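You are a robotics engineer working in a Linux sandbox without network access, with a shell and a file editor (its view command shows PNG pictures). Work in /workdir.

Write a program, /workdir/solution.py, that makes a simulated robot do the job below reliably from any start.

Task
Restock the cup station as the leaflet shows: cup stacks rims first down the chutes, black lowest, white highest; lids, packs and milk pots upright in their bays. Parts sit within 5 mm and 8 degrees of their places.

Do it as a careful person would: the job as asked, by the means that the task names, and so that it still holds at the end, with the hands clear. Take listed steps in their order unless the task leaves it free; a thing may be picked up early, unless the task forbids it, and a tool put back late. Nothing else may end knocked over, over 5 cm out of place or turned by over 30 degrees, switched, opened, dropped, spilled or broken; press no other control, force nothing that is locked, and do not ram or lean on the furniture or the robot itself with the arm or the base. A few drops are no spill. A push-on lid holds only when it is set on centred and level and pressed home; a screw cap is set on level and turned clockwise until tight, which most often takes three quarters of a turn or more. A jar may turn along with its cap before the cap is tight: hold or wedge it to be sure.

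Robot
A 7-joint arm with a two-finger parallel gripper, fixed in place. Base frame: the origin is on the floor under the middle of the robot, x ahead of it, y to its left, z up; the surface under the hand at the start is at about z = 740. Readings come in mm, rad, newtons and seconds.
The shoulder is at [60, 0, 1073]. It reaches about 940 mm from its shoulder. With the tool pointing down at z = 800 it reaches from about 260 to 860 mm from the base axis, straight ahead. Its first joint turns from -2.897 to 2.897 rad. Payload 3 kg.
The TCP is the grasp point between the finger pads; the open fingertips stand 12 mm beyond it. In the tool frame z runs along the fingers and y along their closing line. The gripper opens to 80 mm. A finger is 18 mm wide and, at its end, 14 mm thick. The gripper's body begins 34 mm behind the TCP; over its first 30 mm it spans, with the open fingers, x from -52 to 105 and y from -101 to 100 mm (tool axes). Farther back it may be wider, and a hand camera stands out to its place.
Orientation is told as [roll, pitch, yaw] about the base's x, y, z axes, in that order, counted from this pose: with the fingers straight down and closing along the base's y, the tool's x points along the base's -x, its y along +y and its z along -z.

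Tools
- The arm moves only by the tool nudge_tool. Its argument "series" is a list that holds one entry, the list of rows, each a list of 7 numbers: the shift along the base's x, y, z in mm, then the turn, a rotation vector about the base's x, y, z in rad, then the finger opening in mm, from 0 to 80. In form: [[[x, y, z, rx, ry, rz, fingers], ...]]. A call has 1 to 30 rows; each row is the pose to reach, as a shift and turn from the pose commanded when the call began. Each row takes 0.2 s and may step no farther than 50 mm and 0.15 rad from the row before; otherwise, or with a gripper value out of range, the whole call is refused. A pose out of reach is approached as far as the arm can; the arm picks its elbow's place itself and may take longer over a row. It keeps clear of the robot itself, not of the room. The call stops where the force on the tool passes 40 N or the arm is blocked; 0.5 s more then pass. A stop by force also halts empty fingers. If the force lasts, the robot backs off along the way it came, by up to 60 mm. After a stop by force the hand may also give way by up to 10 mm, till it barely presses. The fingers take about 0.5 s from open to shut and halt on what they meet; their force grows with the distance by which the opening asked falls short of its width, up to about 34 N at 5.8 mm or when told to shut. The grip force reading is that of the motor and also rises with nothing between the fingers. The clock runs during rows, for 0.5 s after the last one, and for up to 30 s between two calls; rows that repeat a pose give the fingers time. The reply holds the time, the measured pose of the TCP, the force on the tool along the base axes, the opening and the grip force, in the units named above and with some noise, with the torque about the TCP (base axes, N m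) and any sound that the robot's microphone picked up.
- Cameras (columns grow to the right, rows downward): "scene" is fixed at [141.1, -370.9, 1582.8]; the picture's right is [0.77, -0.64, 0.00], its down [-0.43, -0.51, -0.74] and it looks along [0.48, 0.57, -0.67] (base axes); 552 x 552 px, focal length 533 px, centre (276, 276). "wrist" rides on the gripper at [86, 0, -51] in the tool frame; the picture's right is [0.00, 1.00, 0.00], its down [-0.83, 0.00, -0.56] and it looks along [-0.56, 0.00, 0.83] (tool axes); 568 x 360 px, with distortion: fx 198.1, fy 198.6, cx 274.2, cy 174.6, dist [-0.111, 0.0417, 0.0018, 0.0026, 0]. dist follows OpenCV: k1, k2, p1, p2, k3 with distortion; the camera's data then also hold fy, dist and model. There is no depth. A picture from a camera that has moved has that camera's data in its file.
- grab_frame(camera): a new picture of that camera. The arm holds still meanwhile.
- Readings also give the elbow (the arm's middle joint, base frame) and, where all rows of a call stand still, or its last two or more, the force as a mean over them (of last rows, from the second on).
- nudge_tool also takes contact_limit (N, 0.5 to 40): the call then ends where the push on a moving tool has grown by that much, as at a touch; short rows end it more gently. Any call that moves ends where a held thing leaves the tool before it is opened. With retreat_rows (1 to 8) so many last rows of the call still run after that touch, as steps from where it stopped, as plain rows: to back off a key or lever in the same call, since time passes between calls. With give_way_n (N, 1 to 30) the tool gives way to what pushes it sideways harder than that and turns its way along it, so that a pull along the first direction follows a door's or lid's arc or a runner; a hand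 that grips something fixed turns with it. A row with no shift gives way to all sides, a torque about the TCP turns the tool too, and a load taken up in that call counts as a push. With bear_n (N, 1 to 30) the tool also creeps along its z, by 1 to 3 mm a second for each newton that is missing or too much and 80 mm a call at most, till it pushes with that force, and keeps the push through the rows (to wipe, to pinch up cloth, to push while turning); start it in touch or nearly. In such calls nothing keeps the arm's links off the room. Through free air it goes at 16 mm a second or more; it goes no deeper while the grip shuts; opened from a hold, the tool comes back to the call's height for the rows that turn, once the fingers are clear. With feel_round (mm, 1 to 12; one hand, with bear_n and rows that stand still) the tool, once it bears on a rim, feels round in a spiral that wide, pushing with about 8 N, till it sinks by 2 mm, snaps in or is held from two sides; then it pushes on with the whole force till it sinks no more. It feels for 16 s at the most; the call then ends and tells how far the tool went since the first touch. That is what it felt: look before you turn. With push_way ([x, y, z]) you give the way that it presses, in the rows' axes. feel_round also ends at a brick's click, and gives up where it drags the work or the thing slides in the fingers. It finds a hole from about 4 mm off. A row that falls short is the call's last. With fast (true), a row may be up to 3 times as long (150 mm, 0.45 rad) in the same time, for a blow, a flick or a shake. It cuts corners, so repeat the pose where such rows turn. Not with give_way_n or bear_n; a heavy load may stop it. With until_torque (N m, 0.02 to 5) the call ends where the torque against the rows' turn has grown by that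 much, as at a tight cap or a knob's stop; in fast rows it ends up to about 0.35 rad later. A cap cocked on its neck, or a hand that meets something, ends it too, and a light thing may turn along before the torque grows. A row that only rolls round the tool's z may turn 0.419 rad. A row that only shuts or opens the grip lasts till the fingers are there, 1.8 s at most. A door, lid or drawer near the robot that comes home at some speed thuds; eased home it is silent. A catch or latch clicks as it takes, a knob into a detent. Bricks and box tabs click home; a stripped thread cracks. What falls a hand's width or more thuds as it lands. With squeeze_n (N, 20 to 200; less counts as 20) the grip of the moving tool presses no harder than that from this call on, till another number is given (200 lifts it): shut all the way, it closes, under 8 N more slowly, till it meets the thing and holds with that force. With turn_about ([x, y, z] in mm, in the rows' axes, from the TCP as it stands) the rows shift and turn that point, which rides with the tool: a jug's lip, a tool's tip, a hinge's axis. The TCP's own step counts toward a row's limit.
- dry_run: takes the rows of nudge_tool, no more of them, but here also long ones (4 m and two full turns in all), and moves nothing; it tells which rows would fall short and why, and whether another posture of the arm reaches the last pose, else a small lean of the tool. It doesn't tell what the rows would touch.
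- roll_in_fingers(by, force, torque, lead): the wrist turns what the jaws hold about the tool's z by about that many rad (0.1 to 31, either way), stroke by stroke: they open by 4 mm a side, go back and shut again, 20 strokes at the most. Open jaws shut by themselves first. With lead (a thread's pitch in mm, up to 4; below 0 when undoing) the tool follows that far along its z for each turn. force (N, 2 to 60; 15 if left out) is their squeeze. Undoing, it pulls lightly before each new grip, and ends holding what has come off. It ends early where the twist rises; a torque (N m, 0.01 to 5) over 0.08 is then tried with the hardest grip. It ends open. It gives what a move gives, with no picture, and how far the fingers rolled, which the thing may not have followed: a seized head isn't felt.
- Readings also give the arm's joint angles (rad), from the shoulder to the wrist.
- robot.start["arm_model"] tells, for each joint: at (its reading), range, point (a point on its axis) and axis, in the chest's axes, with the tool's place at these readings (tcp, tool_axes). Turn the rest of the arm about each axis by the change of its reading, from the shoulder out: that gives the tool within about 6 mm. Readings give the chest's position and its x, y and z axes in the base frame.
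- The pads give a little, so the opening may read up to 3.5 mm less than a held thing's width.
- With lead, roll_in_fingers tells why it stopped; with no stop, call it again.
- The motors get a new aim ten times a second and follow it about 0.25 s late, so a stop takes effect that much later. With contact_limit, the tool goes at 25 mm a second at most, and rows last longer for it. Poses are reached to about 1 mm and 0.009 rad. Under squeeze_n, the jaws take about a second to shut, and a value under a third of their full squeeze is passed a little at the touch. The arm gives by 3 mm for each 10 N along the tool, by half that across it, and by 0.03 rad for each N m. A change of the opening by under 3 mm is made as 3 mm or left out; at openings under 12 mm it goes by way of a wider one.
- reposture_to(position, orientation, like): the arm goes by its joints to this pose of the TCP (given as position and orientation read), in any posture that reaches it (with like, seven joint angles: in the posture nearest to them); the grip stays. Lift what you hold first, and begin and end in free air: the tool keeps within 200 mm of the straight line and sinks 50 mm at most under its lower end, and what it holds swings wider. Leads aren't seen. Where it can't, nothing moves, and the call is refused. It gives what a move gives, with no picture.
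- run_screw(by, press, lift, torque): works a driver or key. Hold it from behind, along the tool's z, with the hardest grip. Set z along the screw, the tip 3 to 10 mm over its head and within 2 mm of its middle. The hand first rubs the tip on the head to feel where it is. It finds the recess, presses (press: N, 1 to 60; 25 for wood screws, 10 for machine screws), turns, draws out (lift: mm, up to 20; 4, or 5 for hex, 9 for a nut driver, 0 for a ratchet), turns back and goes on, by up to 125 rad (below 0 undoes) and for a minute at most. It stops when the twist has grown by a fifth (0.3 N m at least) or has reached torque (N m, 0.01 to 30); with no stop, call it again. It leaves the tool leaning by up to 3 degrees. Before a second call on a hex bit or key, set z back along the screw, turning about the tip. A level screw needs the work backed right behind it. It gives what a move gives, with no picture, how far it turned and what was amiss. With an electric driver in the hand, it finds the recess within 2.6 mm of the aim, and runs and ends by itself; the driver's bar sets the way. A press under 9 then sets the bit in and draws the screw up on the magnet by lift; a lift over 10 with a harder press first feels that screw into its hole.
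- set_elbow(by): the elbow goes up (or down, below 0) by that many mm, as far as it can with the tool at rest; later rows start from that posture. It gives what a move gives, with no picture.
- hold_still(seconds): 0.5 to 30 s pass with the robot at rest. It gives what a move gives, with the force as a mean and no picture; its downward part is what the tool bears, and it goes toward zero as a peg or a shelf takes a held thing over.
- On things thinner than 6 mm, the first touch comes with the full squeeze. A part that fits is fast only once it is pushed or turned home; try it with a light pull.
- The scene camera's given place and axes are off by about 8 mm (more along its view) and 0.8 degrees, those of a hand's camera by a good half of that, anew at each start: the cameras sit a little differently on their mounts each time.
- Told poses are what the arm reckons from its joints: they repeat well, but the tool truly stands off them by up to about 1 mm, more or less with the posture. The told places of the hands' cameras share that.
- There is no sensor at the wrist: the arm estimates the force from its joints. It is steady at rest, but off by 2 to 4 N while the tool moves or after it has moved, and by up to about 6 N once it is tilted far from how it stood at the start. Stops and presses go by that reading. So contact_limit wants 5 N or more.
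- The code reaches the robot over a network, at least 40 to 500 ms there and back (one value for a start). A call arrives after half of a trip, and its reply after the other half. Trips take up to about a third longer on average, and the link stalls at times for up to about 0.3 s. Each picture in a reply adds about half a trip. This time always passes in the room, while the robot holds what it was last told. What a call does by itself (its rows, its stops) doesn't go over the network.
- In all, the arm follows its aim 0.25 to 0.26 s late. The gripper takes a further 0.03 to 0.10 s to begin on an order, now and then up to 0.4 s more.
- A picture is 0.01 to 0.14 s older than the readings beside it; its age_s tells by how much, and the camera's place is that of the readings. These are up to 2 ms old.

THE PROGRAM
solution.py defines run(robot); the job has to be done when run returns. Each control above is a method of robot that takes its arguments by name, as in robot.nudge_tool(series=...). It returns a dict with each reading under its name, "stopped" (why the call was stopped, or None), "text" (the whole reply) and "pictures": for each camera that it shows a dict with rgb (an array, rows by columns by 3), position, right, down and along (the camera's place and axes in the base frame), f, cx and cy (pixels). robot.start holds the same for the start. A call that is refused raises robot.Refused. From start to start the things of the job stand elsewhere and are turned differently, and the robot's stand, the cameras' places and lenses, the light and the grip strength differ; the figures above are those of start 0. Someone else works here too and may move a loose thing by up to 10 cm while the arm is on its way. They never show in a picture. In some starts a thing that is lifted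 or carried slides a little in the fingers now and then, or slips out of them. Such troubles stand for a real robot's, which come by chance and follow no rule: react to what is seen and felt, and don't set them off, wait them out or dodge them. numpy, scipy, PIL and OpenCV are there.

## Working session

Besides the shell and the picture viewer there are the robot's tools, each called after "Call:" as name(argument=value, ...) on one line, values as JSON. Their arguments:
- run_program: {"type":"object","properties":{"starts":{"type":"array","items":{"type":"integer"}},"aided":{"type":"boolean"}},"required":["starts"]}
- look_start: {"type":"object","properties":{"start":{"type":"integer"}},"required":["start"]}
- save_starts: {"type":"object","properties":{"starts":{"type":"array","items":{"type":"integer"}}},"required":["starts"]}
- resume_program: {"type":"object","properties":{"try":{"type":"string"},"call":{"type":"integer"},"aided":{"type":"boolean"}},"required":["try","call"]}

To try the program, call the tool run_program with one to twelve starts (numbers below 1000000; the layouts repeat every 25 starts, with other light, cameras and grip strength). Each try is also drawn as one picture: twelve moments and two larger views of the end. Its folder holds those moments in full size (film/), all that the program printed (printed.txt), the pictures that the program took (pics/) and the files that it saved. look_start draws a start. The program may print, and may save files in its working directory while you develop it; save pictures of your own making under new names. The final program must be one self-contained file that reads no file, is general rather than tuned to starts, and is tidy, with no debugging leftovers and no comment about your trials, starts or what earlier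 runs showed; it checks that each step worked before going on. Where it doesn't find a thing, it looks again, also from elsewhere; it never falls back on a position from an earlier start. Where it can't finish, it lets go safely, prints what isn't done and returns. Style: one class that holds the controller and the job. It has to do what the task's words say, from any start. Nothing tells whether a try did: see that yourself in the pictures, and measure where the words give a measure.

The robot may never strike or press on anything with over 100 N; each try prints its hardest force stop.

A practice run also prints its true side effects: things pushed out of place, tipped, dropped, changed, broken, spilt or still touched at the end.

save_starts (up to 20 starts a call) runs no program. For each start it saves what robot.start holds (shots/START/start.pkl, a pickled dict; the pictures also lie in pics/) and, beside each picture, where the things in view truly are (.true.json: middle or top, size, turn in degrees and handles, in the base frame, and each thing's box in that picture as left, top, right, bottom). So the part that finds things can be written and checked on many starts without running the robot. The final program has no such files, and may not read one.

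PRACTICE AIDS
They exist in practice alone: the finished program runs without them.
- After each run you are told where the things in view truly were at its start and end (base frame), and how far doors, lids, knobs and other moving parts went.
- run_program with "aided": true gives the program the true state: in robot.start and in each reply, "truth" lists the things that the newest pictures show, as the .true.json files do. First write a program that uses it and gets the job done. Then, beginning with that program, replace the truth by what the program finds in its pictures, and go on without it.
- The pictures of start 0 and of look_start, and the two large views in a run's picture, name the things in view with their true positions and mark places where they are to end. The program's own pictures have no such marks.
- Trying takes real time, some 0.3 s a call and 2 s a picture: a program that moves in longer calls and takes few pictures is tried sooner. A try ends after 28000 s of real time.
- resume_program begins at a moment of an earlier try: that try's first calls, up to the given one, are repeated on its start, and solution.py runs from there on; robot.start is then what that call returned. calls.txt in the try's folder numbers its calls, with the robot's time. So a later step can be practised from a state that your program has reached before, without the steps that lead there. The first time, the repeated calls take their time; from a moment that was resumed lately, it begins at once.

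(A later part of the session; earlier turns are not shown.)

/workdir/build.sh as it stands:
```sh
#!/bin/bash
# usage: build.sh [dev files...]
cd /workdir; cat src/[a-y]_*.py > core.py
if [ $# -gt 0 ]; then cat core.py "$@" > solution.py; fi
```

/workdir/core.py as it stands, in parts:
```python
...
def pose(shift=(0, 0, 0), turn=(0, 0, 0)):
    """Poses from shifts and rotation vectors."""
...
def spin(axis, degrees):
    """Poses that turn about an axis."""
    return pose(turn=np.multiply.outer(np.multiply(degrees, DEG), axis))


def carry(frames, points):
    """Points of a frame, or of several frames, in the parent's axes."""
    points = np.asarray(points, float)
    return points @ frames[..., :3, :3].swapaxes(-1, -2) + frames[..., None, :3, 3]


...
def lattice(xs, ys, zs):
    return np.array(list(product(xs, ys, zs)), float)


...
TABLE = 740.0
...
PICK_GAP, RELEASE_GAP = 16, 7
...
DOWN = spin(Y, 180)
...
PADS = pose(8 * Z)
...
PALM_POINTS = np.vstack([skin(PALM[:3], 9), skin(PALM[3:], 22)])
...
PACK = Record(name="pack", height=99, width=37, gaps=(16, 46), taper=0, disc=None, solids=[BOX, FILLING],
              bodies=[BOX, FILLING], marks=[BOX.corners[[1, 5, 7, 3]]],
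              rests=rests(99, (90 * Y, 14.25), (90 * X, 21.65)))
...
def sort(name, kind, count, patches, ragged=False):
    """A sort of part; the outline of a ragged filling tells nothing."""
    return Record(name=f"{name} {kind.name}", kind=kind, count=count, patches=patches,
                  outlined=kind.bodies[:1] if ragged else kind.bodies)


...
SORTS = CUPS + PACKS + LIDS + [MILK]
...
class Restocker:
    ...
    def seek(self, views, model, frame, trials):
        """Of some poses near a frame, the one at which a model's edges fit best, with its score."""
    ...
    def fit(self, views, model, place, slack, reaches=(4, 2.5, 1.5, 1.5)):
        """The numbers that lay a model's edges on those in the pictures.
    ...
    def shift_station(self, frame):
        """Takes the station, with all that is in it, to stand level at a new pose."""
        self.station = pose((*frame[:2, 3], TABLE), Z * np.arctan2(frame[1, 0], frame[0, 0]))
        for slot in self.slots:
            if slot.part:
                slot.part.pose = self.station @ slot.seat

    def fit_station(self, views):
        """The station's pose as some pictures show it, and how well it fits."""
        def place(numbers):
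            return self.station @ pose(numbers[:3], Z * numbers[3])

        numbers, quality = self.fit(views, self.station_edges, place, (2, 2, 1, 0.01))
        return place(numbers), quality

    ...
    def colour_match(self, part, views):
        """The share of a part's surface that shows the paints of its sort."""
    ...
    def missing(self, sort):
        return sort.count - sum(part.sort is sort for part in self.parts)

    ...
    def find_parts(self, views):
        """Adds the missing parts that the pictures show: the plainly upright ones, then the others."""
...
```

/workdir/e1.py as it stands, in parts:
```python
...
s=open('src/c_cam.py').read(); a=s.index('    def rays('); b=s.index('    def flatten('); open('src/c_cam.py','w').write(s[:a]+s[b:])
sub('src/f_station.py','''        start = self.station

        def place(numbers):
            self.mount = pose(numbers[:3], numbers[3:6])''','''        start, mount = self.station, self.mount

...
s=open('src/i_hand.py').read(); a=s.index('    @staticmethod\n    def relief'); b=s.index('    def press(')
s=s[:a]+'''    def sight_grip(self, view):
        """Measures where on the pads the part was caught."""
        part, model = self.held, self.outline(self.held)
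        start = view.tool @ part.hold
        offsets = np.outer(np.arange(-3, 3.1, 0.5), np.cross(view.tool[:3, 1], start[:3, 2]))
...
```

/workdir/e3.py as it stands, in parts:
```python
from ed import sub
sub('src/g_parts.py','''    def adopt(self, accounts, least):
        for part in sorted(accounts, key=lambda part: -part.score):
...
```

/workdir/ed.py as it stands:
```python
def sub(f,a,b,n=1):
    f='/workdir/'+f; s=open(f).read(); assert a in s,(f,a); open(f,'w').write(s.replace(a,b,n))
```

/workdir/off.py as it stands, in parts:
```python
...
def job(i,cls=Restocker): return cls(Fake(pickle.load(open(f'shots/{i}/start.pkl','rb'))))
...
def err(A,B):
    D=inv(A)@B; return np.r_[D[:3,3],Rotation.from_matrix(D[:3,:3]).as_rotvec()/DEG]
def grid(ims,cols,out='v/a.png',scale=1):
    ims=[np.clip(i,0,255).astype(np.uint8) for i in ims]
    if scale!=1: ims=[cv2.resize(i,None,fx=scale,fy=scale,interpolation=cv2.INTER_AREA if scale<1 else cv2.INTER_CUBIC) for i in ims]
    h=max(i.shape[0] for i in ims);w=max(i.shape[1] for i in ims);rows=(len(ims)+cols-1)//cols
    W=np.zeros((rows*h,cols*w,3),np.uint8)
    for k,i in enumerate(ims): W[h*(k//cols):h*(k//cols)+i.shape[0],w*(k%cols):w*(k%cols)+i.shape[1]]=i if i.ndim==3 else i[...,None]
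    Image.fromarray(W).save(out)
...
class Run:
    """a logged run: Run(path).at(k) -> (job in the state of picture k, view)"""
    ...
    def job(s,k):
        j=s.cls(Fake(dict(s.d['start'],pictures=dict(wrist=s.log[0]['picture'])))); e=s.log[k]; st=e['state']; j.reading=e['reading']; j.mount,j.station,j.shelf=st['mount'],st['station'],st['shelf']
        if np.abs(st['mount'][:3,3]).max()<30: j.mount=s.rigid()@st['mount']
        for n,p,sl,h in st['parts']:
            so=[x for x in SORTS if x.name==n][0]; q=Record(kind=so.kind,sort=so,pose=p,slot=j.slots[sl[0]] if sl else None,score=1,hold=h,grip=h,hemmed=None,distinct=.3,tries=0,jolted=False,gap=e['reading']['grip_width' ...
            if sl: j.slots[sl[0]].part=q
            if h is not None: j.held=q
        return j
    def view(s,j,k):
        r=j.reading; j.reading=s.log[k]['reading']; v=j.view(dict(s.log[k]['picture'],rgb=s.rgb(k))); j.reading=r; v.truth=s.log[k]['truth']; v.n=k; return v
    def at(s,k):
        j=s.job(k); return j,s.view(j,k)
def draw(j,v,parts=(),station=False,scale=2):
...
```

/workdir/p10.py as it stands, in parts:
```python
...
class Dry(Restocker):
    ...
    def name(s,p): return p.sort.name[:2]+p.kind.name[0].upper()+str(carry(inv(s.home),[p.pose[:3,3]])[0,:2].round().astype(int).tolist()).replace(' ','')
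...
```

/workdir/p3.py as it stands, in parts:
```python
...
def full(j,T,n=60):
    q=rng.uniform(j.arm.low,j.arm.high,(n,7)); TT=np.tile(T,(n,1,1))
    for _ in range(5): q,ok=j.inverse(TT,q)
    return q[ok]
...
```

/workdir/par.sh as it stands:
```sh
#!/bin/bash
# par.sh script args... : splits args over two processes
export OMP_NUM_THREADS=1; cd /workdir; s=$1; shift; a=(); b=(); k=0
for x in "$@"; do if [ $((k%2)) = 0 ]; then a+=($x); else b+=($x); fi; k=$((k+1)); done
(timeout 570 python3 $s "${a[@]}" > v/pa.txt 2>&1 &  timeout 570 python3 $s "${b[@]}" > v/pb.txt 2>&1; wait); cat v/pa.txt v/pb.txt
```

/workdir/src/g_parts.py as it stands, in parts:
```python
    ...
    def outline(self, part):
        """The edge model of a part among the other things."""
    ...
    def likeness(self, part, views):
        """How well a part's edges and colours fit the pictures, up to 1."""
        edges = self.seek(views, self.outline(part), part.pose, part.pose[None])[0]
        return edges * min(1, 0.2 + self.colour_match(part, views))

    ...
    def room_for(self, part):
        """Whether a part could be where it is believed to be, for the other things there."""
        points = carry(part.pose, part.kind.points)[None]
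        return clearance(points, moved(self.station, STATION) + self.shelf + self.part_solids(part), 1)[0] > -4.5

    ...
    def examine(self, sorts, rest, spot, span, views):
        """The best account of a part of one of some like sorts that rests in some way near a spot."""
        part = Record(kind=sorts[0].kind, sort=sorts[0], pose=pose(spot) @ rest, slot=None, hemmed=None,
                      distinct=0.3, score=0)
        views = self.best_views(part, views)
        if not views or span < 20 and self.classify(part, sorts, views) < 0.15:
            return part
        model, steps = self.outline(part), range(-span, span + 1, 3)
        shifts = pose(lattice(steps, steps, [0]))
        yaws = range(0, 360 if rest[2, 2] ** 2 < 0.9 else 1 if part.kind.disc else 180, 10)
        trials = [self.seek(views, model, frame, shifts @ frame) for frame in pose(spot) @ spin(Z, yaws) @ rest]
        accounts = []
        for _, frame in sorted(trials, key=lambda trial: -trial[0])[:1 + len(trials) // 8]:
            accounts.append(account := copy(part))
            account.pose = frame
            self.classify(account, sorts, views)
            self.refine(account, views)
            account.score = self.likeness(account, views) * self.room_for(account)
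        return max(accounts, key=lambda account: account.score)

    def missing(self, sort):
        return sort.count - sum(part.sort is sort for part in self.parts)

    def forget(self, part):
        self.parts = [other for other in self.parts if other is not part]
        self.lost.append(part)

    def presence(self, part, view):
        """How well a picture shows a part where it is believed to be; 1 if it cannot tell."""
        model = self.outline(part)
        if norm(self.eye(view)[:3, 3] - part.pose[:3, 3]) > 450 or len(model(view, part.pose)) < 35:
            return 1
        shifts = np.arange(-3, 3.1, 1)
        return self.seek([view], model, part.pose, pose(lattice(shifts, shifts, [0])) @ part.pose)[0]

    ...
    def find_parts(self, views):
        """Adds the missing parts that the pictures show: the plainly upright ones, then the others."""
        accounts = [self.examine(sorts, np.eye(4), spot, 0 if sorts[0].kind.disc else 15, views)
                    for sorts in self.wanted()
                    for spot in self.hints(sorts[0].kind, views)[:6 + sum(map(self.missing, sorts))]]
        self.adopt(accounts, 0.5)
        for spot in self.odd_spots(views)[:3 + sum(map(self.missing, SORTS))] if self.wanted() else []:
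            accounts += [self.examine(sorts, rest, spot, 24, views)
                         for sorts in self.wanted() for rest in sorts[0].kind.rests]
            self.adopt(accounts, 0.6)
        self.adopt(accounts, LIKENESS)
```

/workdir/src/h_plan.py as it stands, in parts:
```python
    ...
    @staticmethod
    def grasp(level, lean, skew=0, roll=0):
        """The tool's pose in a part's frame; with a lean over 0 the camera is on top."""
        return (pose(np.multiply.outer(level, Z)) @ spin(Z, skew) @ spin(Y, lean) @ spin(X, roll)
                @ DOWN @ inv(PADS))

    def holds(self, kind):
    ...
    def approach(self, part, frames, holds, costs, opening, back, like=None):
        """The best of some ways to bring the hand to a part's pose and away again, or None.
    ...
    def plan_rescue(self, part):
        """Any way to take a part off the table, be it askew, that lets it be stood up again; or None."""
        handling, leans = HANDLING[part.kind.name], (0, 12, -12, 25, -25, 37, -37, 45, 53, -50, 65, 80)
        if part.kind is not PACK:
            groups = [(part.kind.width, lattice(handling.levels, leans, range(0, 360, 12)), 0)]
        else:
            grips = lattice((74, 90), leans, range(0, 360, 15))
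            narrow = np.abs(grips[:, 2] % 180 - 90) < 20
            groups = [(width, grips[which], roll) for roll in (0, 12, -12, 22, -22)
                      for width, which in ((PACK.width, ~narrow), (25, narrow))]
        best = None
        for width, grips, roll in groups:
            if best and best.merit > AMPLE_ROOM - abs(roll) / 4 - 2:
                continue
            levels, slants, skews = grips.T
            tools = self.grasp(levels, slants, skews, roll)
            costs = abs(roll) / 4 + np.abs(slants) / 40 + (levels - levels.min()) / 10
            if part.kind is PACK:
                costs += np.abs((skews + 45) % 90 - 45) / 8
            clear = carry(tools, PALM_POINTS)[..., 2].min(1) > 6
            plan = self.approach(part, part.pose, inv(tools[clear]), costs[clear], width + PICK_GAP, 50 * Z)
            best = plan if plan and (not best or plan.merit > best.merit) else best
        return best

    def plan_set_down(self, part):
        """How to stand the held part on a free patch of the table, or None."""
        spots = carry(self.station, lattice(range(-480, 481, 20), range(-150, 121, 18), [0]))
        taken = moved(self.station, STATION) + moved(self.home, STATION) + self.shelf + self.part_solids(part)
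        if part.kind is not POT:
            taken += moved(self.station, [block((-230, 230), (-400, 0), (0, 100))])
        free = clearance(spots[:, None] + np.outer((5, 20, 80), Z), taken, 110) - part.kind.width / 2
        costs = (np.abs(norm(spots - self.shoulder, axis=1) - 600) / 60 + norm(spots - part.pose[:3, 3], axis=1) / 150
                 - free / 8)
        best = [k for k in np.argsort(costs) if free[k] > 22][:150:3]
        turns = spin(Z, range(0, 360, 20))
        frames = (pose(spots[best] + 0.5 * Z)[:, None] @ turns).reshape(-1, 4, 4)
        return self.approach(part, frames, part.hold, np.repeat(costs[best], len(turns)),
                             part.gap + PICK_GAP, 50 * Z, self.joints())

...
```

```bash
cd /workdir; cat > s3.py <<'E'
from off import *
class D(Restocker):
    def examine(s,sorts,rest,spot,span,vs):
        p=super().examine(sorts,rest,spot,span,vs); p.span=span; s.cands.append(p); return p
    def odd_spots(s,v):
        o=super().odd_spots(v); print('  odd',carry(inv(s.station),o)[:8,:2].round().tolist()); return o
def test(n,ks):
    r=Run(n,D); j=r.job(ks[0]); j.cands=[]; vs=[r.view(j,k) for k in ks]; old=list(j.parts); t=time.time()
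    print(n,ks,[s.name for s in SORTS if j.missing(s)]); j.find_parts(vs)
    for p in sorted(j.cands,key=lambda p:-p.score)[:5]:
        c=carry(p.pose,[Z*p.kind.height/2])[0]; T=[t for v in vs for t in v.truth or [] if norm(np.array(t['centre'])-c)<30]
        print('  ','*' if any(p is q for q in j.parts) else ' ',p.sort.name,round(p.score,2),carry(inv(j.station),[c])[0].round(),'axes z',p.pose[2,:3].round(1),(np.array(T[0]['centre'])-c,T[0]['name'][:12],T[0]['tilt']) if T else None)
    print('  ',round(time.time()-t),'s')
    return [draw(j,v,[p for p in j.parts if not any(p is o for o in old)],scale=1) for v in vs[:3]]
if __name__=='__main__':
    ims=[]
    for a in sys.argv[1:]:
        n,ks=a.split(':'); ims+=test(n,eval(f'list({ks})' if 'range' in ks else f'[{ks}]'))
    grid(ims,3)
E
python3 s3.py 013_start6:124,125,126 013_start7:180,181,182 013_start7:25,26,27 013_start9:31,32,33; python3 - <<'E'
import sys; sys.path.insert(0,'/workdir')
from off import *
r=Run('012_start13'); print([(k,e['tag'].split()[0]) for k,e in enumerate(r.log)][82:95])
E
```

```text
013_start6 [124, 125, 126] ['sugar pack']
  odd [[410.0, 160.0], [246.0, 128.0], [224.0, 186.0], [282.0, 18.0], [330.0, 164.0], [344.0, -136.0], [350.0, 2.0], [266.0, -96.0]]
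   * sugar pack 0.32 [404. 149.  50.] axes z [0. 0. 1.] None
     sugar pack 0.3 [403. 150.  50.] axes z [0. 0. 1.] None
     sugar pack 0.1 [389. 150.  22.] axes z [0. 1. 0.] (array([-10.76,  13.74,  -7.65]), 'sugar pack', 90)
     sugar pack 0.08 [412. 147.  14.] axes z [-1.  0.  0.] None
     sugar pack 0.07 [215. 124.  50.] axes z [0. 0. 1.] None
   12 s
013_start7 [180, 181, 182] ['sugar pack']
  odd [[246.0, 160.0], [232.0, 106.0], [270.0, -34.0], [354.0, -50.0], [446.0, 88.0], [294.0, -146.0], [344.0, -198.0], [302.0, 254.0]]
   * sugar pack 0.68 [231. 113.  14.] axes z [-1.  0.  0.] (array([-2.65,  1.5 ,  3.75]), 'sugar pack', 90)
     sugar pack 0.52 [235. 110.  22.] axes z [0. 1. 0.] (array([ 1.04, -1.11, -3.65]), 'sugar pack', 90)
     sugar pack 0.26 [238. 157.  14.] axes z [-1.  0.  0.] None
     sugar pack 0.22 [238. 156.  22.] axes z [0. 1. 0.] None
     sugar pack 0.1 [257. 121.  49.] axes z [0. 0. 1.] None
   6 s
013_start7 [25, 26, 27] ['brown cup stack', 'coffee pack']
  odd [[-312.0, 60.0], [-218.0, -98.0], [-324.0, -24.0], [-66.0, -158.0], [-334.0, -74.0], [18.0, -196.0], [-300.0, -330.0], [-216.0, -276.0]]
   * brown cup stack 0.7 [-284.  -72.   68.] axes z [0. 0. 1.] (array([ 0.49, -0.76,  0.25]), 'brown espres', 0)
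     coffee pack 0.08 [ -48. -157.   22.] axes z [0. 1. 0.] None
     coffee pack 0.07 [ -40. -164.   14.] axes z [-1.  0.  0.] None
     coffee pack 0.05 [-302.   62.   50.] axes z [0. 0. 1.] None
     coffee pack 0.01 [-319.  -42.   50.] axes z [0. 0. 1.] None
   10 s
013_start9 [31, 32, 33] ['brown cup stack']
   * brown cup stack 0.64 [-288.  -46.   68.] axes z [0. 0. 1.] (array([ 0.09, -0.03,  0.25]), 'brown espres', 0)
     brown cup stack 0 [-282. -144.   68.] axes z [0. 0. 1.] None
     brown cup stack 0 [-212. -150.   68.] axes z [0. 0. 1.] None
     brown cup stack 0 [-114. -152.   68.] axes z [0. 0. 1.] None
     brown cup stack 0 [-310. -194.   68.] axes z [0. 0. 1.] None
   1 s
[(82, '8'), (83, '9'), (84, '9'), (85, 'drop'), (86, 'drop'), (87, 'drop'), (88, 'drop'), (89, '10'), (90, '10'), (91, '10'), (92, '10'), (93, '10'), (94, '10')]
```

View /workdir/v/a.png

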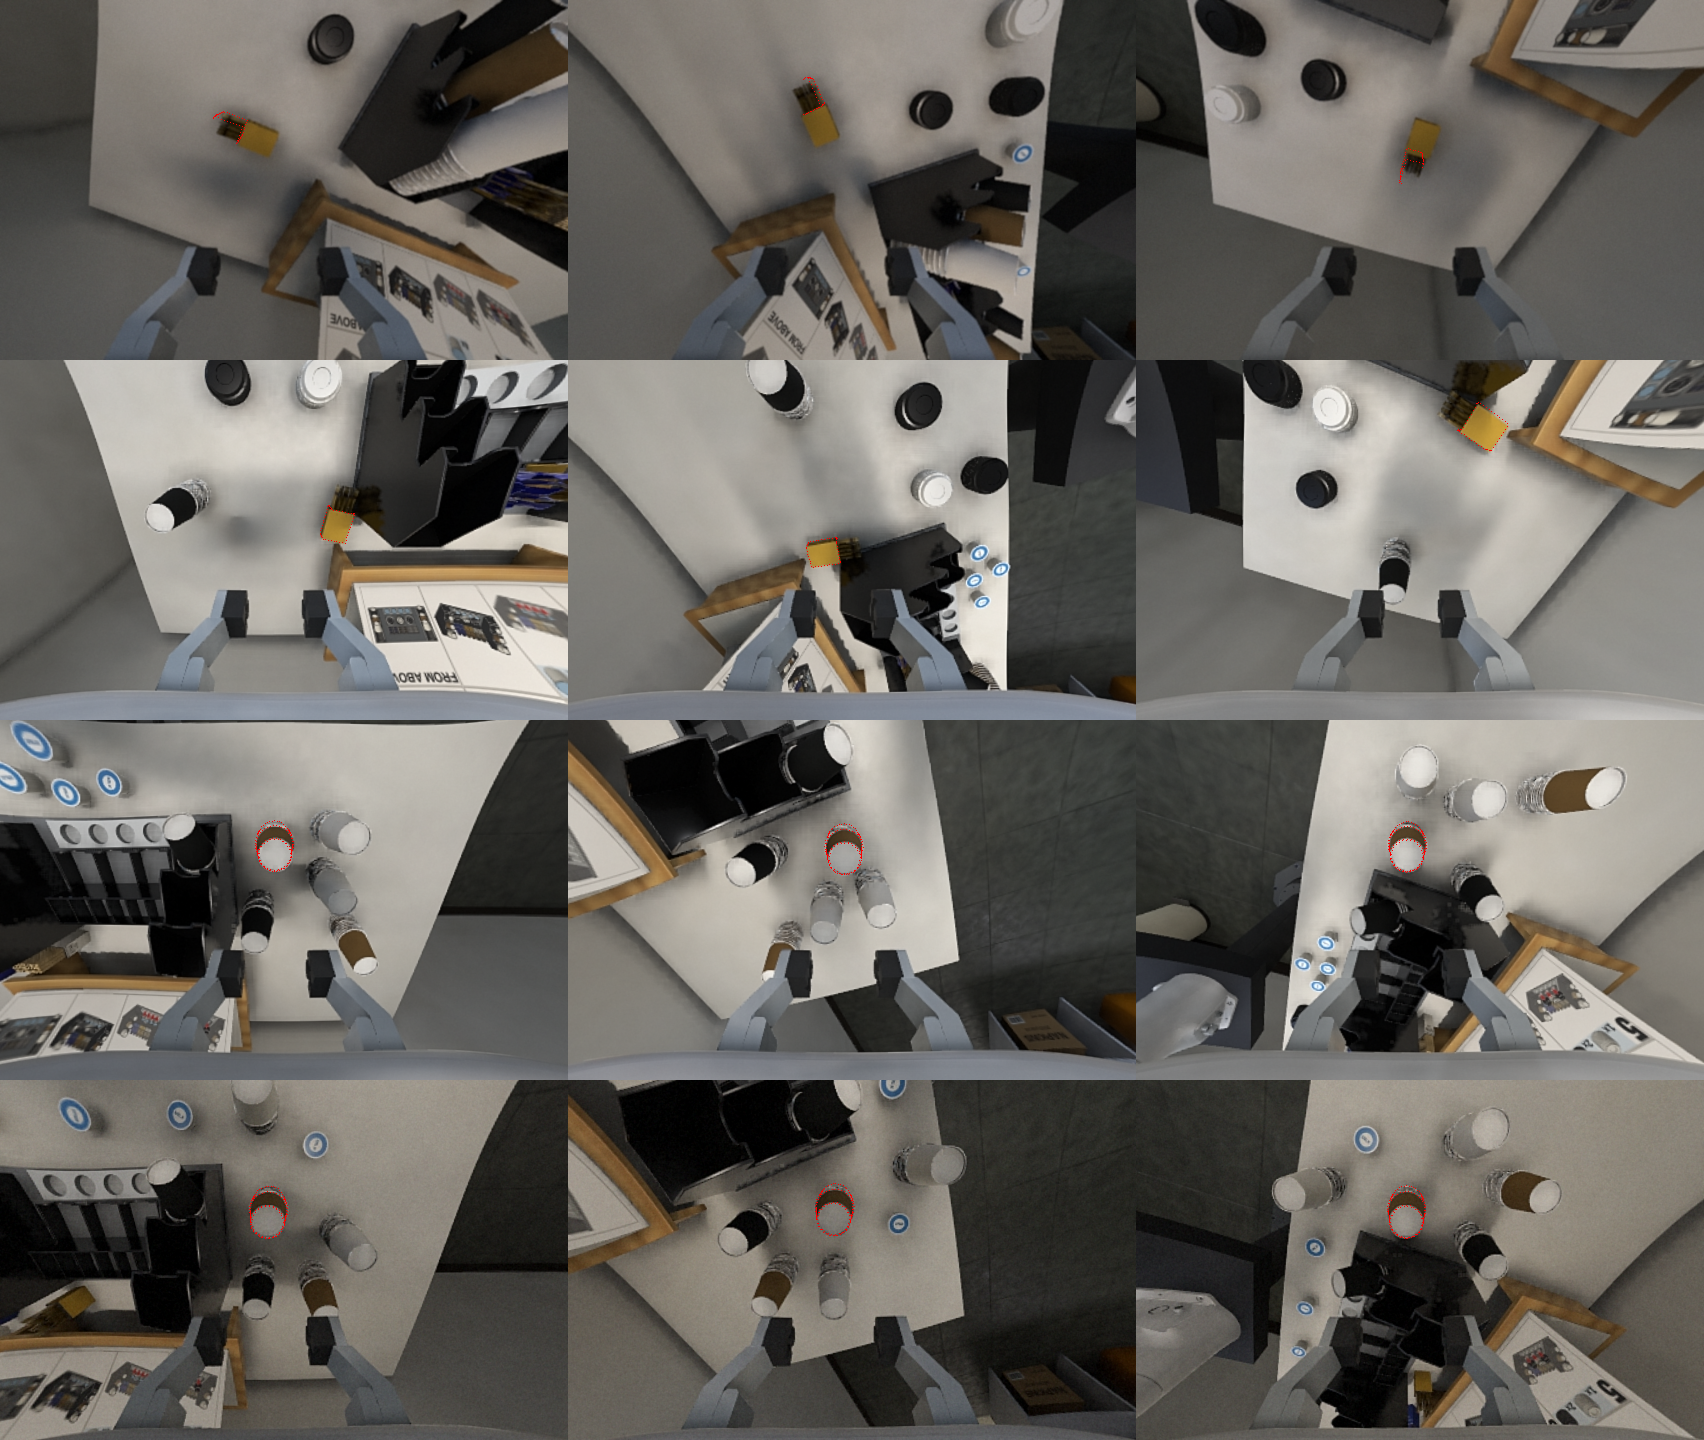

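```bash
cd /workdir; cat > e4.py <<'E'
from ed import sub
sub('src/g_parts.py','''            accounts += [self.examine(sorts, rest, spot, 24, views)
''','''            accounts += [self.examine(sorts, rest, spot, max(21, int(0.4 * sorts[0].kind.height)), views)
''')
sub('src/g_parts.py','''            account.score = self.likeness(account, views) * self.room_for(account)
        return max(accounts, key=lambda account: account.score)
''','''            account.score = self.likeness(account, views) * self.room_for(account)
        best = max(accounts, key=lambda account: account.score)
        return self.tip(best, views) if span > 20 and best.score > 0.15 else best

    def tip(self, part, views):
        """An account of a part that may rest on something, if that is plainly better than the level one."""
        middle, tipped = pose(carry(part.pose, [Z * part.kind.height / 2])[0]), copy(part)

        def place(numbers):
            return middle @ pose(numbers[:3], numbers[3:]) @ inv(middle) @ part.pose

        slack = (5, 5, 5, 0.2, 0.2, 0.2)
        tipped.pose = place(self.fit(views, self.outline(part), place, slack, (4, 3, 2, 1.5, 1.5))[0])
        lowest = carry(tipped.pose, part.kind.points)[:, 2].min() - TABLE
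        tipped.score = self.likeness(tipped, views) * self.room_for(tipped) * (-4 < lowest < 10)
        return tipped if tipped.score > part.score + 0.08 else part
''')
E
python3 e4.py; ./build.sh; python3 s3.py 013_start6:124,125,126 013_start7:180,181,182 012_start13:85,86,87,88 '013_start6:range(127,135)' '013_start7:range(183,191)'
```

```text
013_start6 [124, 125, 126] ['sugar pack']
  odd [[410.0, 160.0], [246.0, 128.0], [224.0, 186.0], [282.0, 18.0], [330.0, 164.0], [344.0, -136.0], [350.0, 2.0], [266.0, -96.0]]
   * sugar pack 0.76 [373. 151.  14.] axes z [-1.  0.  0.] (array([-0.46,  0.78, -0.25]), 'sugar pack', 90)
     sugar pack 0.52 [373. 144.  22.] axes z [0. 1. 0.] (array([ 4.53,  6.5 , -7.65]), 'sugar pack', 90)
     sugar pack 0.32 [404. 149.  50.] axes z [0. 0. 1.] None
     sugar pack 0.3 [403. 150.  50.] axes z [0. 0. 1.] None
     sugar pack 0 [232. 186.  50.] axes z [0. 0. 1.] None
   7 s
013_start7 [180, 181, 182] ['sugar pack']
  odd [[246.0, 160.0], [232.0, 106.0], [270.0, -34.0], [354.0, -50.0], [446.0, 88.0], [294.0, -146.0], [344.0, -198.0], [302.0, 254.0]]
   * sugar pack 0.68 [231. 113.  14.] axes z [-1.  0.  0.] (array([-2.65,  1.5 ,  3.75]), 'sugar pack', 90)
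     sugar pack 0.52 [235. 110.  22.] axes z [0. 1. 0.] (array([ 1.04, -1.11, -3.65]), 'sugar pack', 90)
     sugar pack 0.26 [238. 157.  14.] axes z [-1.  0.  0.] None
     sugar pack 0.22 [238. 156.  22.] axes z [0. 1. 0.] None
     sugar pack 0.1 [257. 121.  49.] axes z [0. 0. 1.] None
   11 s
012_start13 [85, 86, 87, 88] ['sugar pack']
   * sugar pack 0.75 [288.  34.  50.] axes z [0. 0. 1.] (array([-0.06,  0.3 , -0.5 ]), 'sugar pack', 0)
     sugar pack 0 [438.  18.  50.] axes z [0. 0. 1.] None
     sugar pack 0 [212. 368.  50.] axes z [0. 0. 1.] None
     sugar pack 0 [ 340. -218.   50.] axes z [0. 0. 1.] None
     sugar pack 0 [220. 120.  50.] axes z [0. 0. 1.] None
   1 s
013_start6 [127, 128, 129, 130, 131, 132, 133, 134] ['sugar pack']
  odd [[404.0, 156.0], [264.0, -330.0], [332.0, 140.0], [320.0, -330.0], [222.0, 182.0], [230.0, 114.0], [132.0, -170.0], [-128.0, -188.0]]
   * sugar pack 0.78 [372. 152.  14.] axes z [-1.  0.  0.] (array([-0.25,  0.24, -0.25]), 'sugar pack', 90)
     sugar pack 0.64 [372. 146.  22.] axes z [0. 1. 0.] (array([ 3.93,  3.97, -7.65]), 'sugar pack', 90)
     sugar pack 0.21 [403. 136.  50.] axes z [0. 0. 1.] None
     sugar pack 0.19 [402. 139.  50.] axes z [0. 0. 1.] None
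     sugar pack 0 [230. 178.  50.] axes z [0. 0. 1.] None
   9 s
013_start7 [183, 184, 185, 186, 187, 188, 189, 190] ['sugar pack']
  odd [[230.0, 100.0], [262.0, -304.0], [240.0, 162.0], [286.0, 170.0], [348.0, -142.0], [112.0, -206.0], [350.0, -92.0], [168.0, -154.0]]
   * sugar pack 0.66 [232. 111.  14.] axes z [-1.  0.  0.] (array([-2.14, -0.01,  3.75]), 'sugar pack', 90)
     sugar pack 0.38 [231. 112.  22.] axes z [0. 1. 0.] (array([-2.56,  0.86, -3.65]), 'sugar pack', 90)
     sugar pack 0 [252. 192.  49.] axes z [0. 0. 1.] None
     sugar pack 0 [244. 246.  49.] axes z [0. 0. 1.] None
     sugar pack 0 [-156.  170.   49.] axes z [0. 0. 1.] None
   6 s
```

```bash
cd /workdir; cat > e5.py <<'E'
from ed import sub
sub('src/h_plan.py','''    def grasp(level, lean, skew=0, roll=0):
        """The tool's pose in a part's frame; with a lean over 0 the camera is on top."""
        return (pose(np.multiply.outer(level, Z)) @ spin(Z, skew) @ spin(Y, lean) @ spin(X, roll)
                @ DOWN @ inv(PADS))
''','''    def grasp(level, lean, skew=0):
        """The tool's pose in a part's frame; with a lean over 0 the camera is on top."""
        return pose(np.multiply.outer(level, Z)) @ spin(Z, skew) @ spin(Y, lean) @ DOWN @ inv(PADS)
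''')
s=open('src/h_plan.py').read(); a=s.index('        if part.kind is not PACK:\n            groups'); b=s.index('    def plan_set_down')
s=s[:a]+'''        grips = lattice((74, 90) if part.kind is PACK else handling.levels, leans, range(0, 360, 10))
        grips = grips[carry(self.grasp(*grips.T), PALM_POINTS[::4])[..., 2].min(1) > 8]
        levels, slants, skews = grips.T
        costs, widths = np.abs(slants) / 40 + (levels - levels.min()) / 10, np.full(len(grips), part.kind.width)
        if part.kind is PACK:
            costs += np.abs((skews + 45) % 90 - 45) / (8 if part.pose[2, 2] > 0.9 else 1)
            widths[np.abs(skews % 180 - 90) < 25] = 25
        plans = [self.approach(part, part.pose, inv(self.grasp(*grips[widths == width].T)),
                               costs[widths == width], width + PICK_GAP, 50 * Z) for width in set(widths)]
        return max(filter(None, plans), key=lambda plan: plan.merit, default=None)

'''+s[b:]
open('src/h_plan.py','w').write(s)
E
python3 e5.py; ./build.sh; cat p9.py | head -12; ./par.sh p10.py $(seq 1 12) | cut -c1-420
```

```text
from p2 import *
# full offline plan incl. routes
def setq(j,q,w):
    T=j.forward(q[None])[0][0]; j.reading=dict(j.reading); j.reading.update({'joint angles':list(q),'grip_width':w,'position':T[:3,3],'orientation':Rotation.from_matrix((T@DOWN)[:3,:3]).as_euler('xyz')})
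def go(j,q,w,out,n):
    t=time.time()
    try:
        r=j.route(q); z=j.forward(np.vstack([j.joints(),r]))[0][:,:3,3]; z=carry(inv(j.station),z)
        if len(r)>3 or time.time()-t>4 or (j.held and z[:,2].max()>(340 if n<12 else 160)): out.append(f'{n}{"L" if j.held else "e"}:{len(r)}legs z{z[:,2].max():.0f} y{z[:,1].min():.0f} {time.time()-t:.0f}s')
    except Setback: out.append(f'{n}{"L" if j.held else "e"}:NOWAY {time.time()-t:.0f}s')
    setq(j,q,w)
if __name__=='__main__':
1 23s 0 1 (z356) 2 (z458) 3 4 (z371) 5 (z367) 6 (z350) 7 (z390) 8 (z325) 9 (z403) 10 RESCUE suP[277,-71] r12 lv74 sk-90 le45 ro0 ->suP[340,30] r12 (z350) 11 12 (z227) 13 (z286) 14 15 16 17 (z260) 18
3 23s 0 1 2 3 4 5 (z321) 6 7 (z394) 8 RESCUE coP[257,107] r12 lv74 sk-110 le-25 ro0 ->coP[440,120] r12 (z296) 9 (z329) 10 (z350) 11 (z365) 12 (z215) 13 (z213) 14 15 16 17 18
5 26s 0 1 2 (z388) 3 4 (z396) 5 RESCUE stP[256,60] r12 lv74 sk-90 le-25 ro0 ->stP[420,-60] r12 (z327) 6 RESCUE stP[274,148] r12 lv74 sk-90 le25 ro0 ->stP[320,120] r12 (z355) 7 (z320) 8 (z316) 9 (z436) 10 11 (z291) 12 (z298) 13 14 15 16 17 18
7 23s 0 1 (z370) 2 (z508) 3 4 (z409) 5 SLIDE [-100.    0.] True 0.0 RESCUE stP[175,143] r12 lv74 sk180 le0 ro0 ->stP[260,102] r12 SLIDE [ 0. -0.] True 0.0 (z322) 6 (z366) 7 (z466) 8 pickcoP[273,177] r3 (z305) 9 (z369) 10 (z329) 11 (z364) 12 13 (z217) 14 15 16 17 18
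9 35s 0 1 (z359) 2 RESCUE blC[-270,79] r12 lv110 sk-20 le-12 ro0 ->blC[-480,-114] r12 (z399) 3 4 5 SLIDE [-100.    0.] True 0.0 RESCUE suP[144,151] r12 lv90 sk80 le0 ro0 ->suP[280,102] r12 SLIDE [0. 0.] True 0.0 6 (z293) 7 8 (z301) 9 (z306) 10 (z352) 11 (z346) 12 (z315) 13 (z370) 14 15 16 17 18
11 19s 0 1 (z370) 2 (z399) 3 4 (z412) 5 (z344) 6 RESCUE stP[330,224] r11 lv90 sk90 le-50 ro0 (z464) ->stP[-340,-96] r12 (z420) 7 (z413) 8 9 (z382) 10 (z362) 11 12 13 14 15 16 17 18
2 37s 0 1 (z370) 2 (z354) 3 4 (z402) 5 6 7 (z320) 8 (z301) 9 (z358) 10 (z382) 11 (z344) 12 (z173) 13 (z279) 14 15 16 17 18
4 18s 0 1 (z362) 2 3 4 (z400) 5 SLIDE [-60.   0.] True 0.0 RESCUE suP[189,146] r3 lv90 sk180 le0 ro0 (z429) ->suP[-400,-150] r12 SLIDE [ 0. -0.] True 0.0 6 (z358) 7 (z464) 8 RESCUE coP[249,132] r12 lv90 sk70 le12 ro0 ->coP[320,102] r12 (z350) 9 (z291) 10 (z350) 11 12 (z245) 13 14 15 16 17 18
6 19s 0 1 (z366) 2 (z492) 3 4 (z370) 5 (z324) 6 7 8 RESCUE coP[220,150] r7 lv90 sk30 le-12 ro0 (z391) ->coP[-340,-132] r12 (z290) 9 RESCUE suP[323,269] r12 lv74 sk-100 le45 ro0 ->suP[340,120] r12 10 !!there is no way to bring a sugar pack to its place !!there is no way to bring a sugar pack to its place !!there is no way to bring a sugar pack to its place !!there is no way to bring a sugar pack to its place
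8 25s 0 1 (z370) 2 3 4 (z405) 5 RESCUE stP[220,157] r3 lv74 sk90 le0 ro0 (z321) ->stP[-340,-24] r12 SLIDE [-60.   0.] True 0.0 RESCUE suP[273,257] r3 lv90 sk-10 le45 ro0 (z402) ->suP[-460,-150] r12 SLIDE [-0.  0.] True 0.0 (z367) 6 RESCUE stP[268,72] r12 lv74 sk90 le-12 ro0 (z448) ->stP[-360,-24] r12 (z355) 7 (z383) 8 9 (z299) 10 (z409) 11 (z173) 12 13 14 15 16 17 18
10 22s 0 1 (z361) 2 3 (z375) 4 (z397) 5 SLIDE [-100.    0.] True 0.0 RESCUE stP[162,153] r11 lv90 sk90 le0 ro0 (z380) ->stP[-440,-150] r12 SLIDE [ 0. -0.] True 0.0 (z391) 6 7 (z362) 8 RESCUE coP[258,-72] r12 lv74 sk-90 le-12 ro0 ->coP[320,66] r12 (z349) 9 (z326) 10 (z302) 11 12 (z292) 13 14 15 16 17 18
12 24s 0 1 (z360) 2 (z400) 3 (z413) 4 (z422) 5 6 (z362) 7 (z365) 8 9 (z341) 10 RESCUE suP[388,258] r12 lv74 sk-10 le-50 ro0 ->suP[480,-150] r12 (z360) 11 12 13 14 15 16 17 18
```

```bash
cd /workdir; ./par.sh p10.py $(seq 13 24) | cut -c1-420
```

```text
13 17s (z358) 0 1 (z354) 2 3 (z380) 4 (z416) 5 (z389) 6 (z364) 7 (z325) 8 (z330) 9 10 (z403) 11 (z253) 12 13 14 15 16 17 18
15 18s 0 1 (z362) 2 (z413) 3 4 (z415) 5 (z314) 6 (z293) 7 (z385) 8 (z292) 9 10 (z292) 11 (z320) 12 13 14 15 16 17 18
17 22s 0 1 (z363) 2 3 4 (z370) 5 (z329) 6 7 RESCUE coP[434,186] r12 lv74 sk90 le-25 ro0 ->coP[460,102] r12 (z321) 8 RESCUE coP[282,182] r12 lv74 sk-10 le0 ro0 ->coP[340,120] r12 (z362) 9 (z355) 10 (z395) 11 12 13 14 15 16 17 18
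19 20s (z355) 0 1 (z357) 2 3 4 (z424) 5 (z336) 6 (z336) 7 (z449) 8 RESCUE coP[299,198] r12 lv90 sk90 le-25 ro0 ->coP[340,-78] r12 (z376) 9 10 RESCUE suP[409,194] r12 lv90 sk10 le53 ro-0 (z291) ->suP[400,-150] r12 (z420) 11 12 13 14 15 16 17 18
21 26s 0 1 (z370) 2 (z415) 3 (z371) 4 (z358) 5 6 (z362) 7 (z358) 8 (z329) 9 (z398) 10 picksuP[274,129] r2 (z363) 11 (z369) 12 (z222) 13 (z281) 14 15 16 17 (z271) 18
23 27s 0 1 (z370) 2 (z397) 3 4 (z396) 5 (z321) 6 (z322) 7 (z382) 8 (z351) 9 (z340) 10 (z321) 11 (z354) 12(r3) (z355) 13 (z290) 14 15 16 17 (z370) 18
14 29s RESCUE brC[-422,209] r12 lv122 sk-100 le45 ro0 (z355) ->brC[-480,120] r12 0 1 (z370) 2 3 4 5 (z299) 6 (z374) 7 (z348) 8 RESCUE coP[206,-199] r12 lv90 sk80 le37 ro-0 ->coP[480,30] r12 (z333) 9 (z305) 10 (z350) 11 (z344) 12 (z307) 13 (z367) 14 15 16 17 (z220) 18
16 22s (z370) 0 1 2 (z376) 3 (z385) 4 (z420) 5 (z325) 6 (z386) 7 (z324) 8 (z293) 9 (z422) 10 RESCUE suP[456,167] r12 lv74 sk90 le25 ro-0 ->suP[440,84] r12 (z324) 11 (z339) 12 13 14 15 16 17 18
18 31s 0 1 (z370) 2 (z354) 3 4 (z365) 5 (z325) 6 (z420) 7 (z320) 8 (z320) 9 (z332) 10 picksuP[-5,157] r3 (z292) 11 (z286) 12 (z291) 13 (z365) 14 (z253) 15 16 17 (z246) 18
20 23s RESCUE blC[-282,194] r10 lv122 sk110 le-37 ro0 (z377) 0 1 (z370) 2 (z399) 3 4 (z400) 5 (z321) 6 (z399) 7 (z498) 8 (z297) 9 (z355) 10 (z449) 11 12 13 14 15 16 17 pickmiP[174,-154] r3 18
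22 22s 0 1 (z356) 2 (z356) 3 4 5 6 (z369) 7 (z330) 8 (z323) 9 10 (z293) 11 (z257) 12 (z349) 13 14 15 16 (z259) 17 18
24 26s 0 1 (z360) 2 3 4 (z419) 5 SLIDE [-60.   0.] True 0.0 RESCUE suP[176,176] r10 lv74 sk20 le0 ro0 (z334) ->suP[-400,-132] r12 SLIDE [0. 0.] True 0.0 6 (z292) 7 (z321) 8 RESCUE coP[424,146] r12 lv74 sk90 le12 ro0 ->coP[320,-150] r12 9 (z445) 10 (z332) 11 12 13 14 15 16 17 18
```

```bash
cd /workdir; cat > s4.py <<'E'
from off import *
ims=[]
for n in sys.argv[1:]:
    r=Run(n); out=[]; done=set()
    for k,e in enumerate(r.log):
        if e['tag'].split()[0]!='put': continue
        j,v=r.at(k); j.shift_station(j.fit_station([v])[0])
        new=[i for i,s in enumerate(j.slots) if s.part and i not in done]; done|=set(new); p=j.slots[new[0]].part
        m=j.outline(p); N=len(m(v,p.pose)); sh=np.arange(-3,3.1,1)
        sc,F=j.seek([v],m,p.pose,p.pose@pose(lattice(sh,sh,[0])))
        T=[t for t in v.truth if p.kind.name.split()[0] in t['name'] and norm(np.array(t['centre'])-carry(p.pose,[Z*p.kind.height/2])[0])<15]
        d=carry(inv(p.pose),[T[0]['centre']])[0]-Z*p.kind.height/2 if T else None
        out.append(f"{new[0]}:n{N} e{sc:.2f} c{j.colour_match(p,[v]):.2f} {err(p.pose,F)[:2].round()} {d.round() if T else ''}{T[0]['tilt'] if T else ''}")
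        if n==sys.argv[1] and new[0] in (0,1,2,6,8,10,12,14,16): ims.append(draw(j,v,[p],scale=1))
    print(n,' | '.join(out))
grid(ims,3)
E
python3 s4.py 013_start6 013_start7 013_start8 013_start9
```

```text
013_start6 0:n92 e0.96 c0.75 [1. 1.] [-0.  2.  1.]45 | 1:n99 e0.94 c0.00 [0. 1.] [-0.  1.  1.]45 | 2:n106 e0.84 c0.20 [ 1. -3.] [ 3. -0.  0.]45 | 3:n91 e0.96 c0.67 [0. 1.] [0. 2. 1.]45 | 4:n100 e0.94 c0.00 [-1.  1.] [-0.  1.  0.]45 | 5:n106 e0.75 c0.30 [ 1. -3.] [-0.  1.  1.]47 | 6:n150 e0.76 c0.83 [-1.  0.] [-1.  1. -0.]0 | 7:n110 e0.64 c0.92 [-1.  0.] [ 0.  2. -0.]0 | 8:n73 e0.63 c1.00 [1. 0.] [ 1. -0. -0.]0 | 9:n52 e0.69 c1.00 [1. 1.] [ 0.  0. -0.]0 | 10:n53 e0.63 c1.00 [0. 1.] [-0.  1. -0.]0 | 12:n174 e0.33 c0.90 [-2. -1.] [-2.  4.  0.]0 | 13:n167 e0.31 c0.64 [1. 1.] [0. 2. 0.]0 | 14:n174 e0.77 c0.00 [-0.  3.] [0. 2. 0.]0 | 15:n116 e0.92 c0.62 [-0.  1.]  | 16:n116 e0.94 c1.00 [0. 1.]  | 17:n103 e0.95 c1.00 [-1.  1.]  | 18:n104 e0.94 c1.00 [-0. -1.] 
013_start7 0:n104 e0.92 c0.00 [1. 2.] [ 1.  2. -0.]45 | 1:n100 e0.92 c0.00 [0. 1.] [2. 1. 0.]45 | 2:n103 e0.85 c0.00 [ 1. -3.] [ 1. -0.  0.]45 | 6:n123 e0.69 c0.58 [-1. -1.] [-0.  1. -0.]0 | 7:n106 e0.67 c0.83 [ 2. -0.] [ 0.  1. -0.]0 | 8:n60 e0.67 c1.00 [1. 1.] [ 0. -0. -0.]0 | 9:n40 e0.58 c0.00 [-1.  1.] [-1.  1. -0.]0 | 10:n44 e0.73 c0.78 [ 0. -0.] [ 1. -0. -0.]0 | 12:n167 e0.39 c0.95 [-3.  2.] [-1.  4.  0.]0 | 13:n129 e0.69 c0.00 [2. 3.] [2. 1. 0.]0 | 14:n174 e0.79 c0.95 [-1.  0.] [-0.  1.  0.]0 | 15:n103 e0.95 c1.00 [ 1. -1.]  | 16:n55 e0.92 c0.00 [-1.  0.]  | 17:n88 e0.95 c1.00 [1. 0.]  | 18:n95 e0.95 c1.00 [-1.  1.] 
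013_start8 3:n95 e0.95 c0.00 [-1.  1.] [-1.  2. -1.]45 | 4:n100 e0.97 c0.00 [0. 0.] [-1.  1.  0.]45 | 5:n105 e0.86 c0.11 [-1. -0.] [-2.  1. -1.]45 | 6:n126 e0.68 c1.00 [ 1. -1.] [-0. -1. -0.]0 | 7:n111 e0.55 c1.00 [-1.  0.] [-1.  1. -0.]0 | 8:n61 e0.68 c1.00 [ 0. -0.] [ 0.  1. -0.]0 | 9:n40 e0.67 c1.00 [-1.  1.] [-1.  1. -0.]0 | 10:n44 e0.66 c1.00 [-2.  0.] [-2.  1. -0.]0 | 11:n10 e0.47 c0.00 [-2.  2.] [ 0.  0. -0.]0 | 12:n153 e0.48 c1.00 [-2.  2.] [-2.  4.  0.]0 | 13:n171 e0.32 c0.74 [2. 1.] [1. 4. 0.]0 | 14:n172 e0.70 c0.00 [1. 0.] [0. 1. 0.]0 | 15:n104 e0.94 c1.00 [-1.  1.]  | 16:n98 e0.93 c1.00 [-1. -1.]  | 17:n88 e0.95 c1.00 [-1.  1.]  | 18:n104 e0.93 c1.00 [-1.  0.] 
013_start9 0:n94 e0.94 c0.78 [-0.  1.] [-0.  3.  0.]45 | 1:n100 e0.94 c0.00 [-1.  1.] [-1.  1.  1.]45 | 2:n106 e0.84 c0.20 [-1. -2.] [-0.  0. -0.]45 | 6:n128 e0.68 c0.83 [0. 0.] [ 1.  1. -0.]0 | 7:n102 e0.70 c0.83 [-1.  1.] [ 0.  1. -0.]0 | 8:n54 e0.57 c0.00 [ 1. -1.] [ 1.  0. -0.]0 | 9:n46 e0.54 c1.00 [-1.  0.] [-1. -1. -0.]0 | 10:n45 e0.65 c1.00 [ 0. -0.] [-1.  0. -0.]0 | 11:n11 e0.45 c0.00 [1. 2.] [-1. -1. -0.]0 | 12:n167 e0.26 c0.40 [-2.  3.] [-1.  4.  0.]0 | 13:n129 e0.63 c0.00 [1. 3.] [2. 3. 0.]0 | 14:n173 e0.73 c0.00 [0. 1.] [0. 1. 0.]0 | 15:n116 e0.94 c1.00 [ 0. -1.] [-0. -2.  0.]0 | 16:n50 e0.90 c0.00 [1. 2.]  | 17:n86 e0.93 c0.88 [-0.  1.]  | 18:n79 e0.90 c0.94 [0. 0.] 
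```

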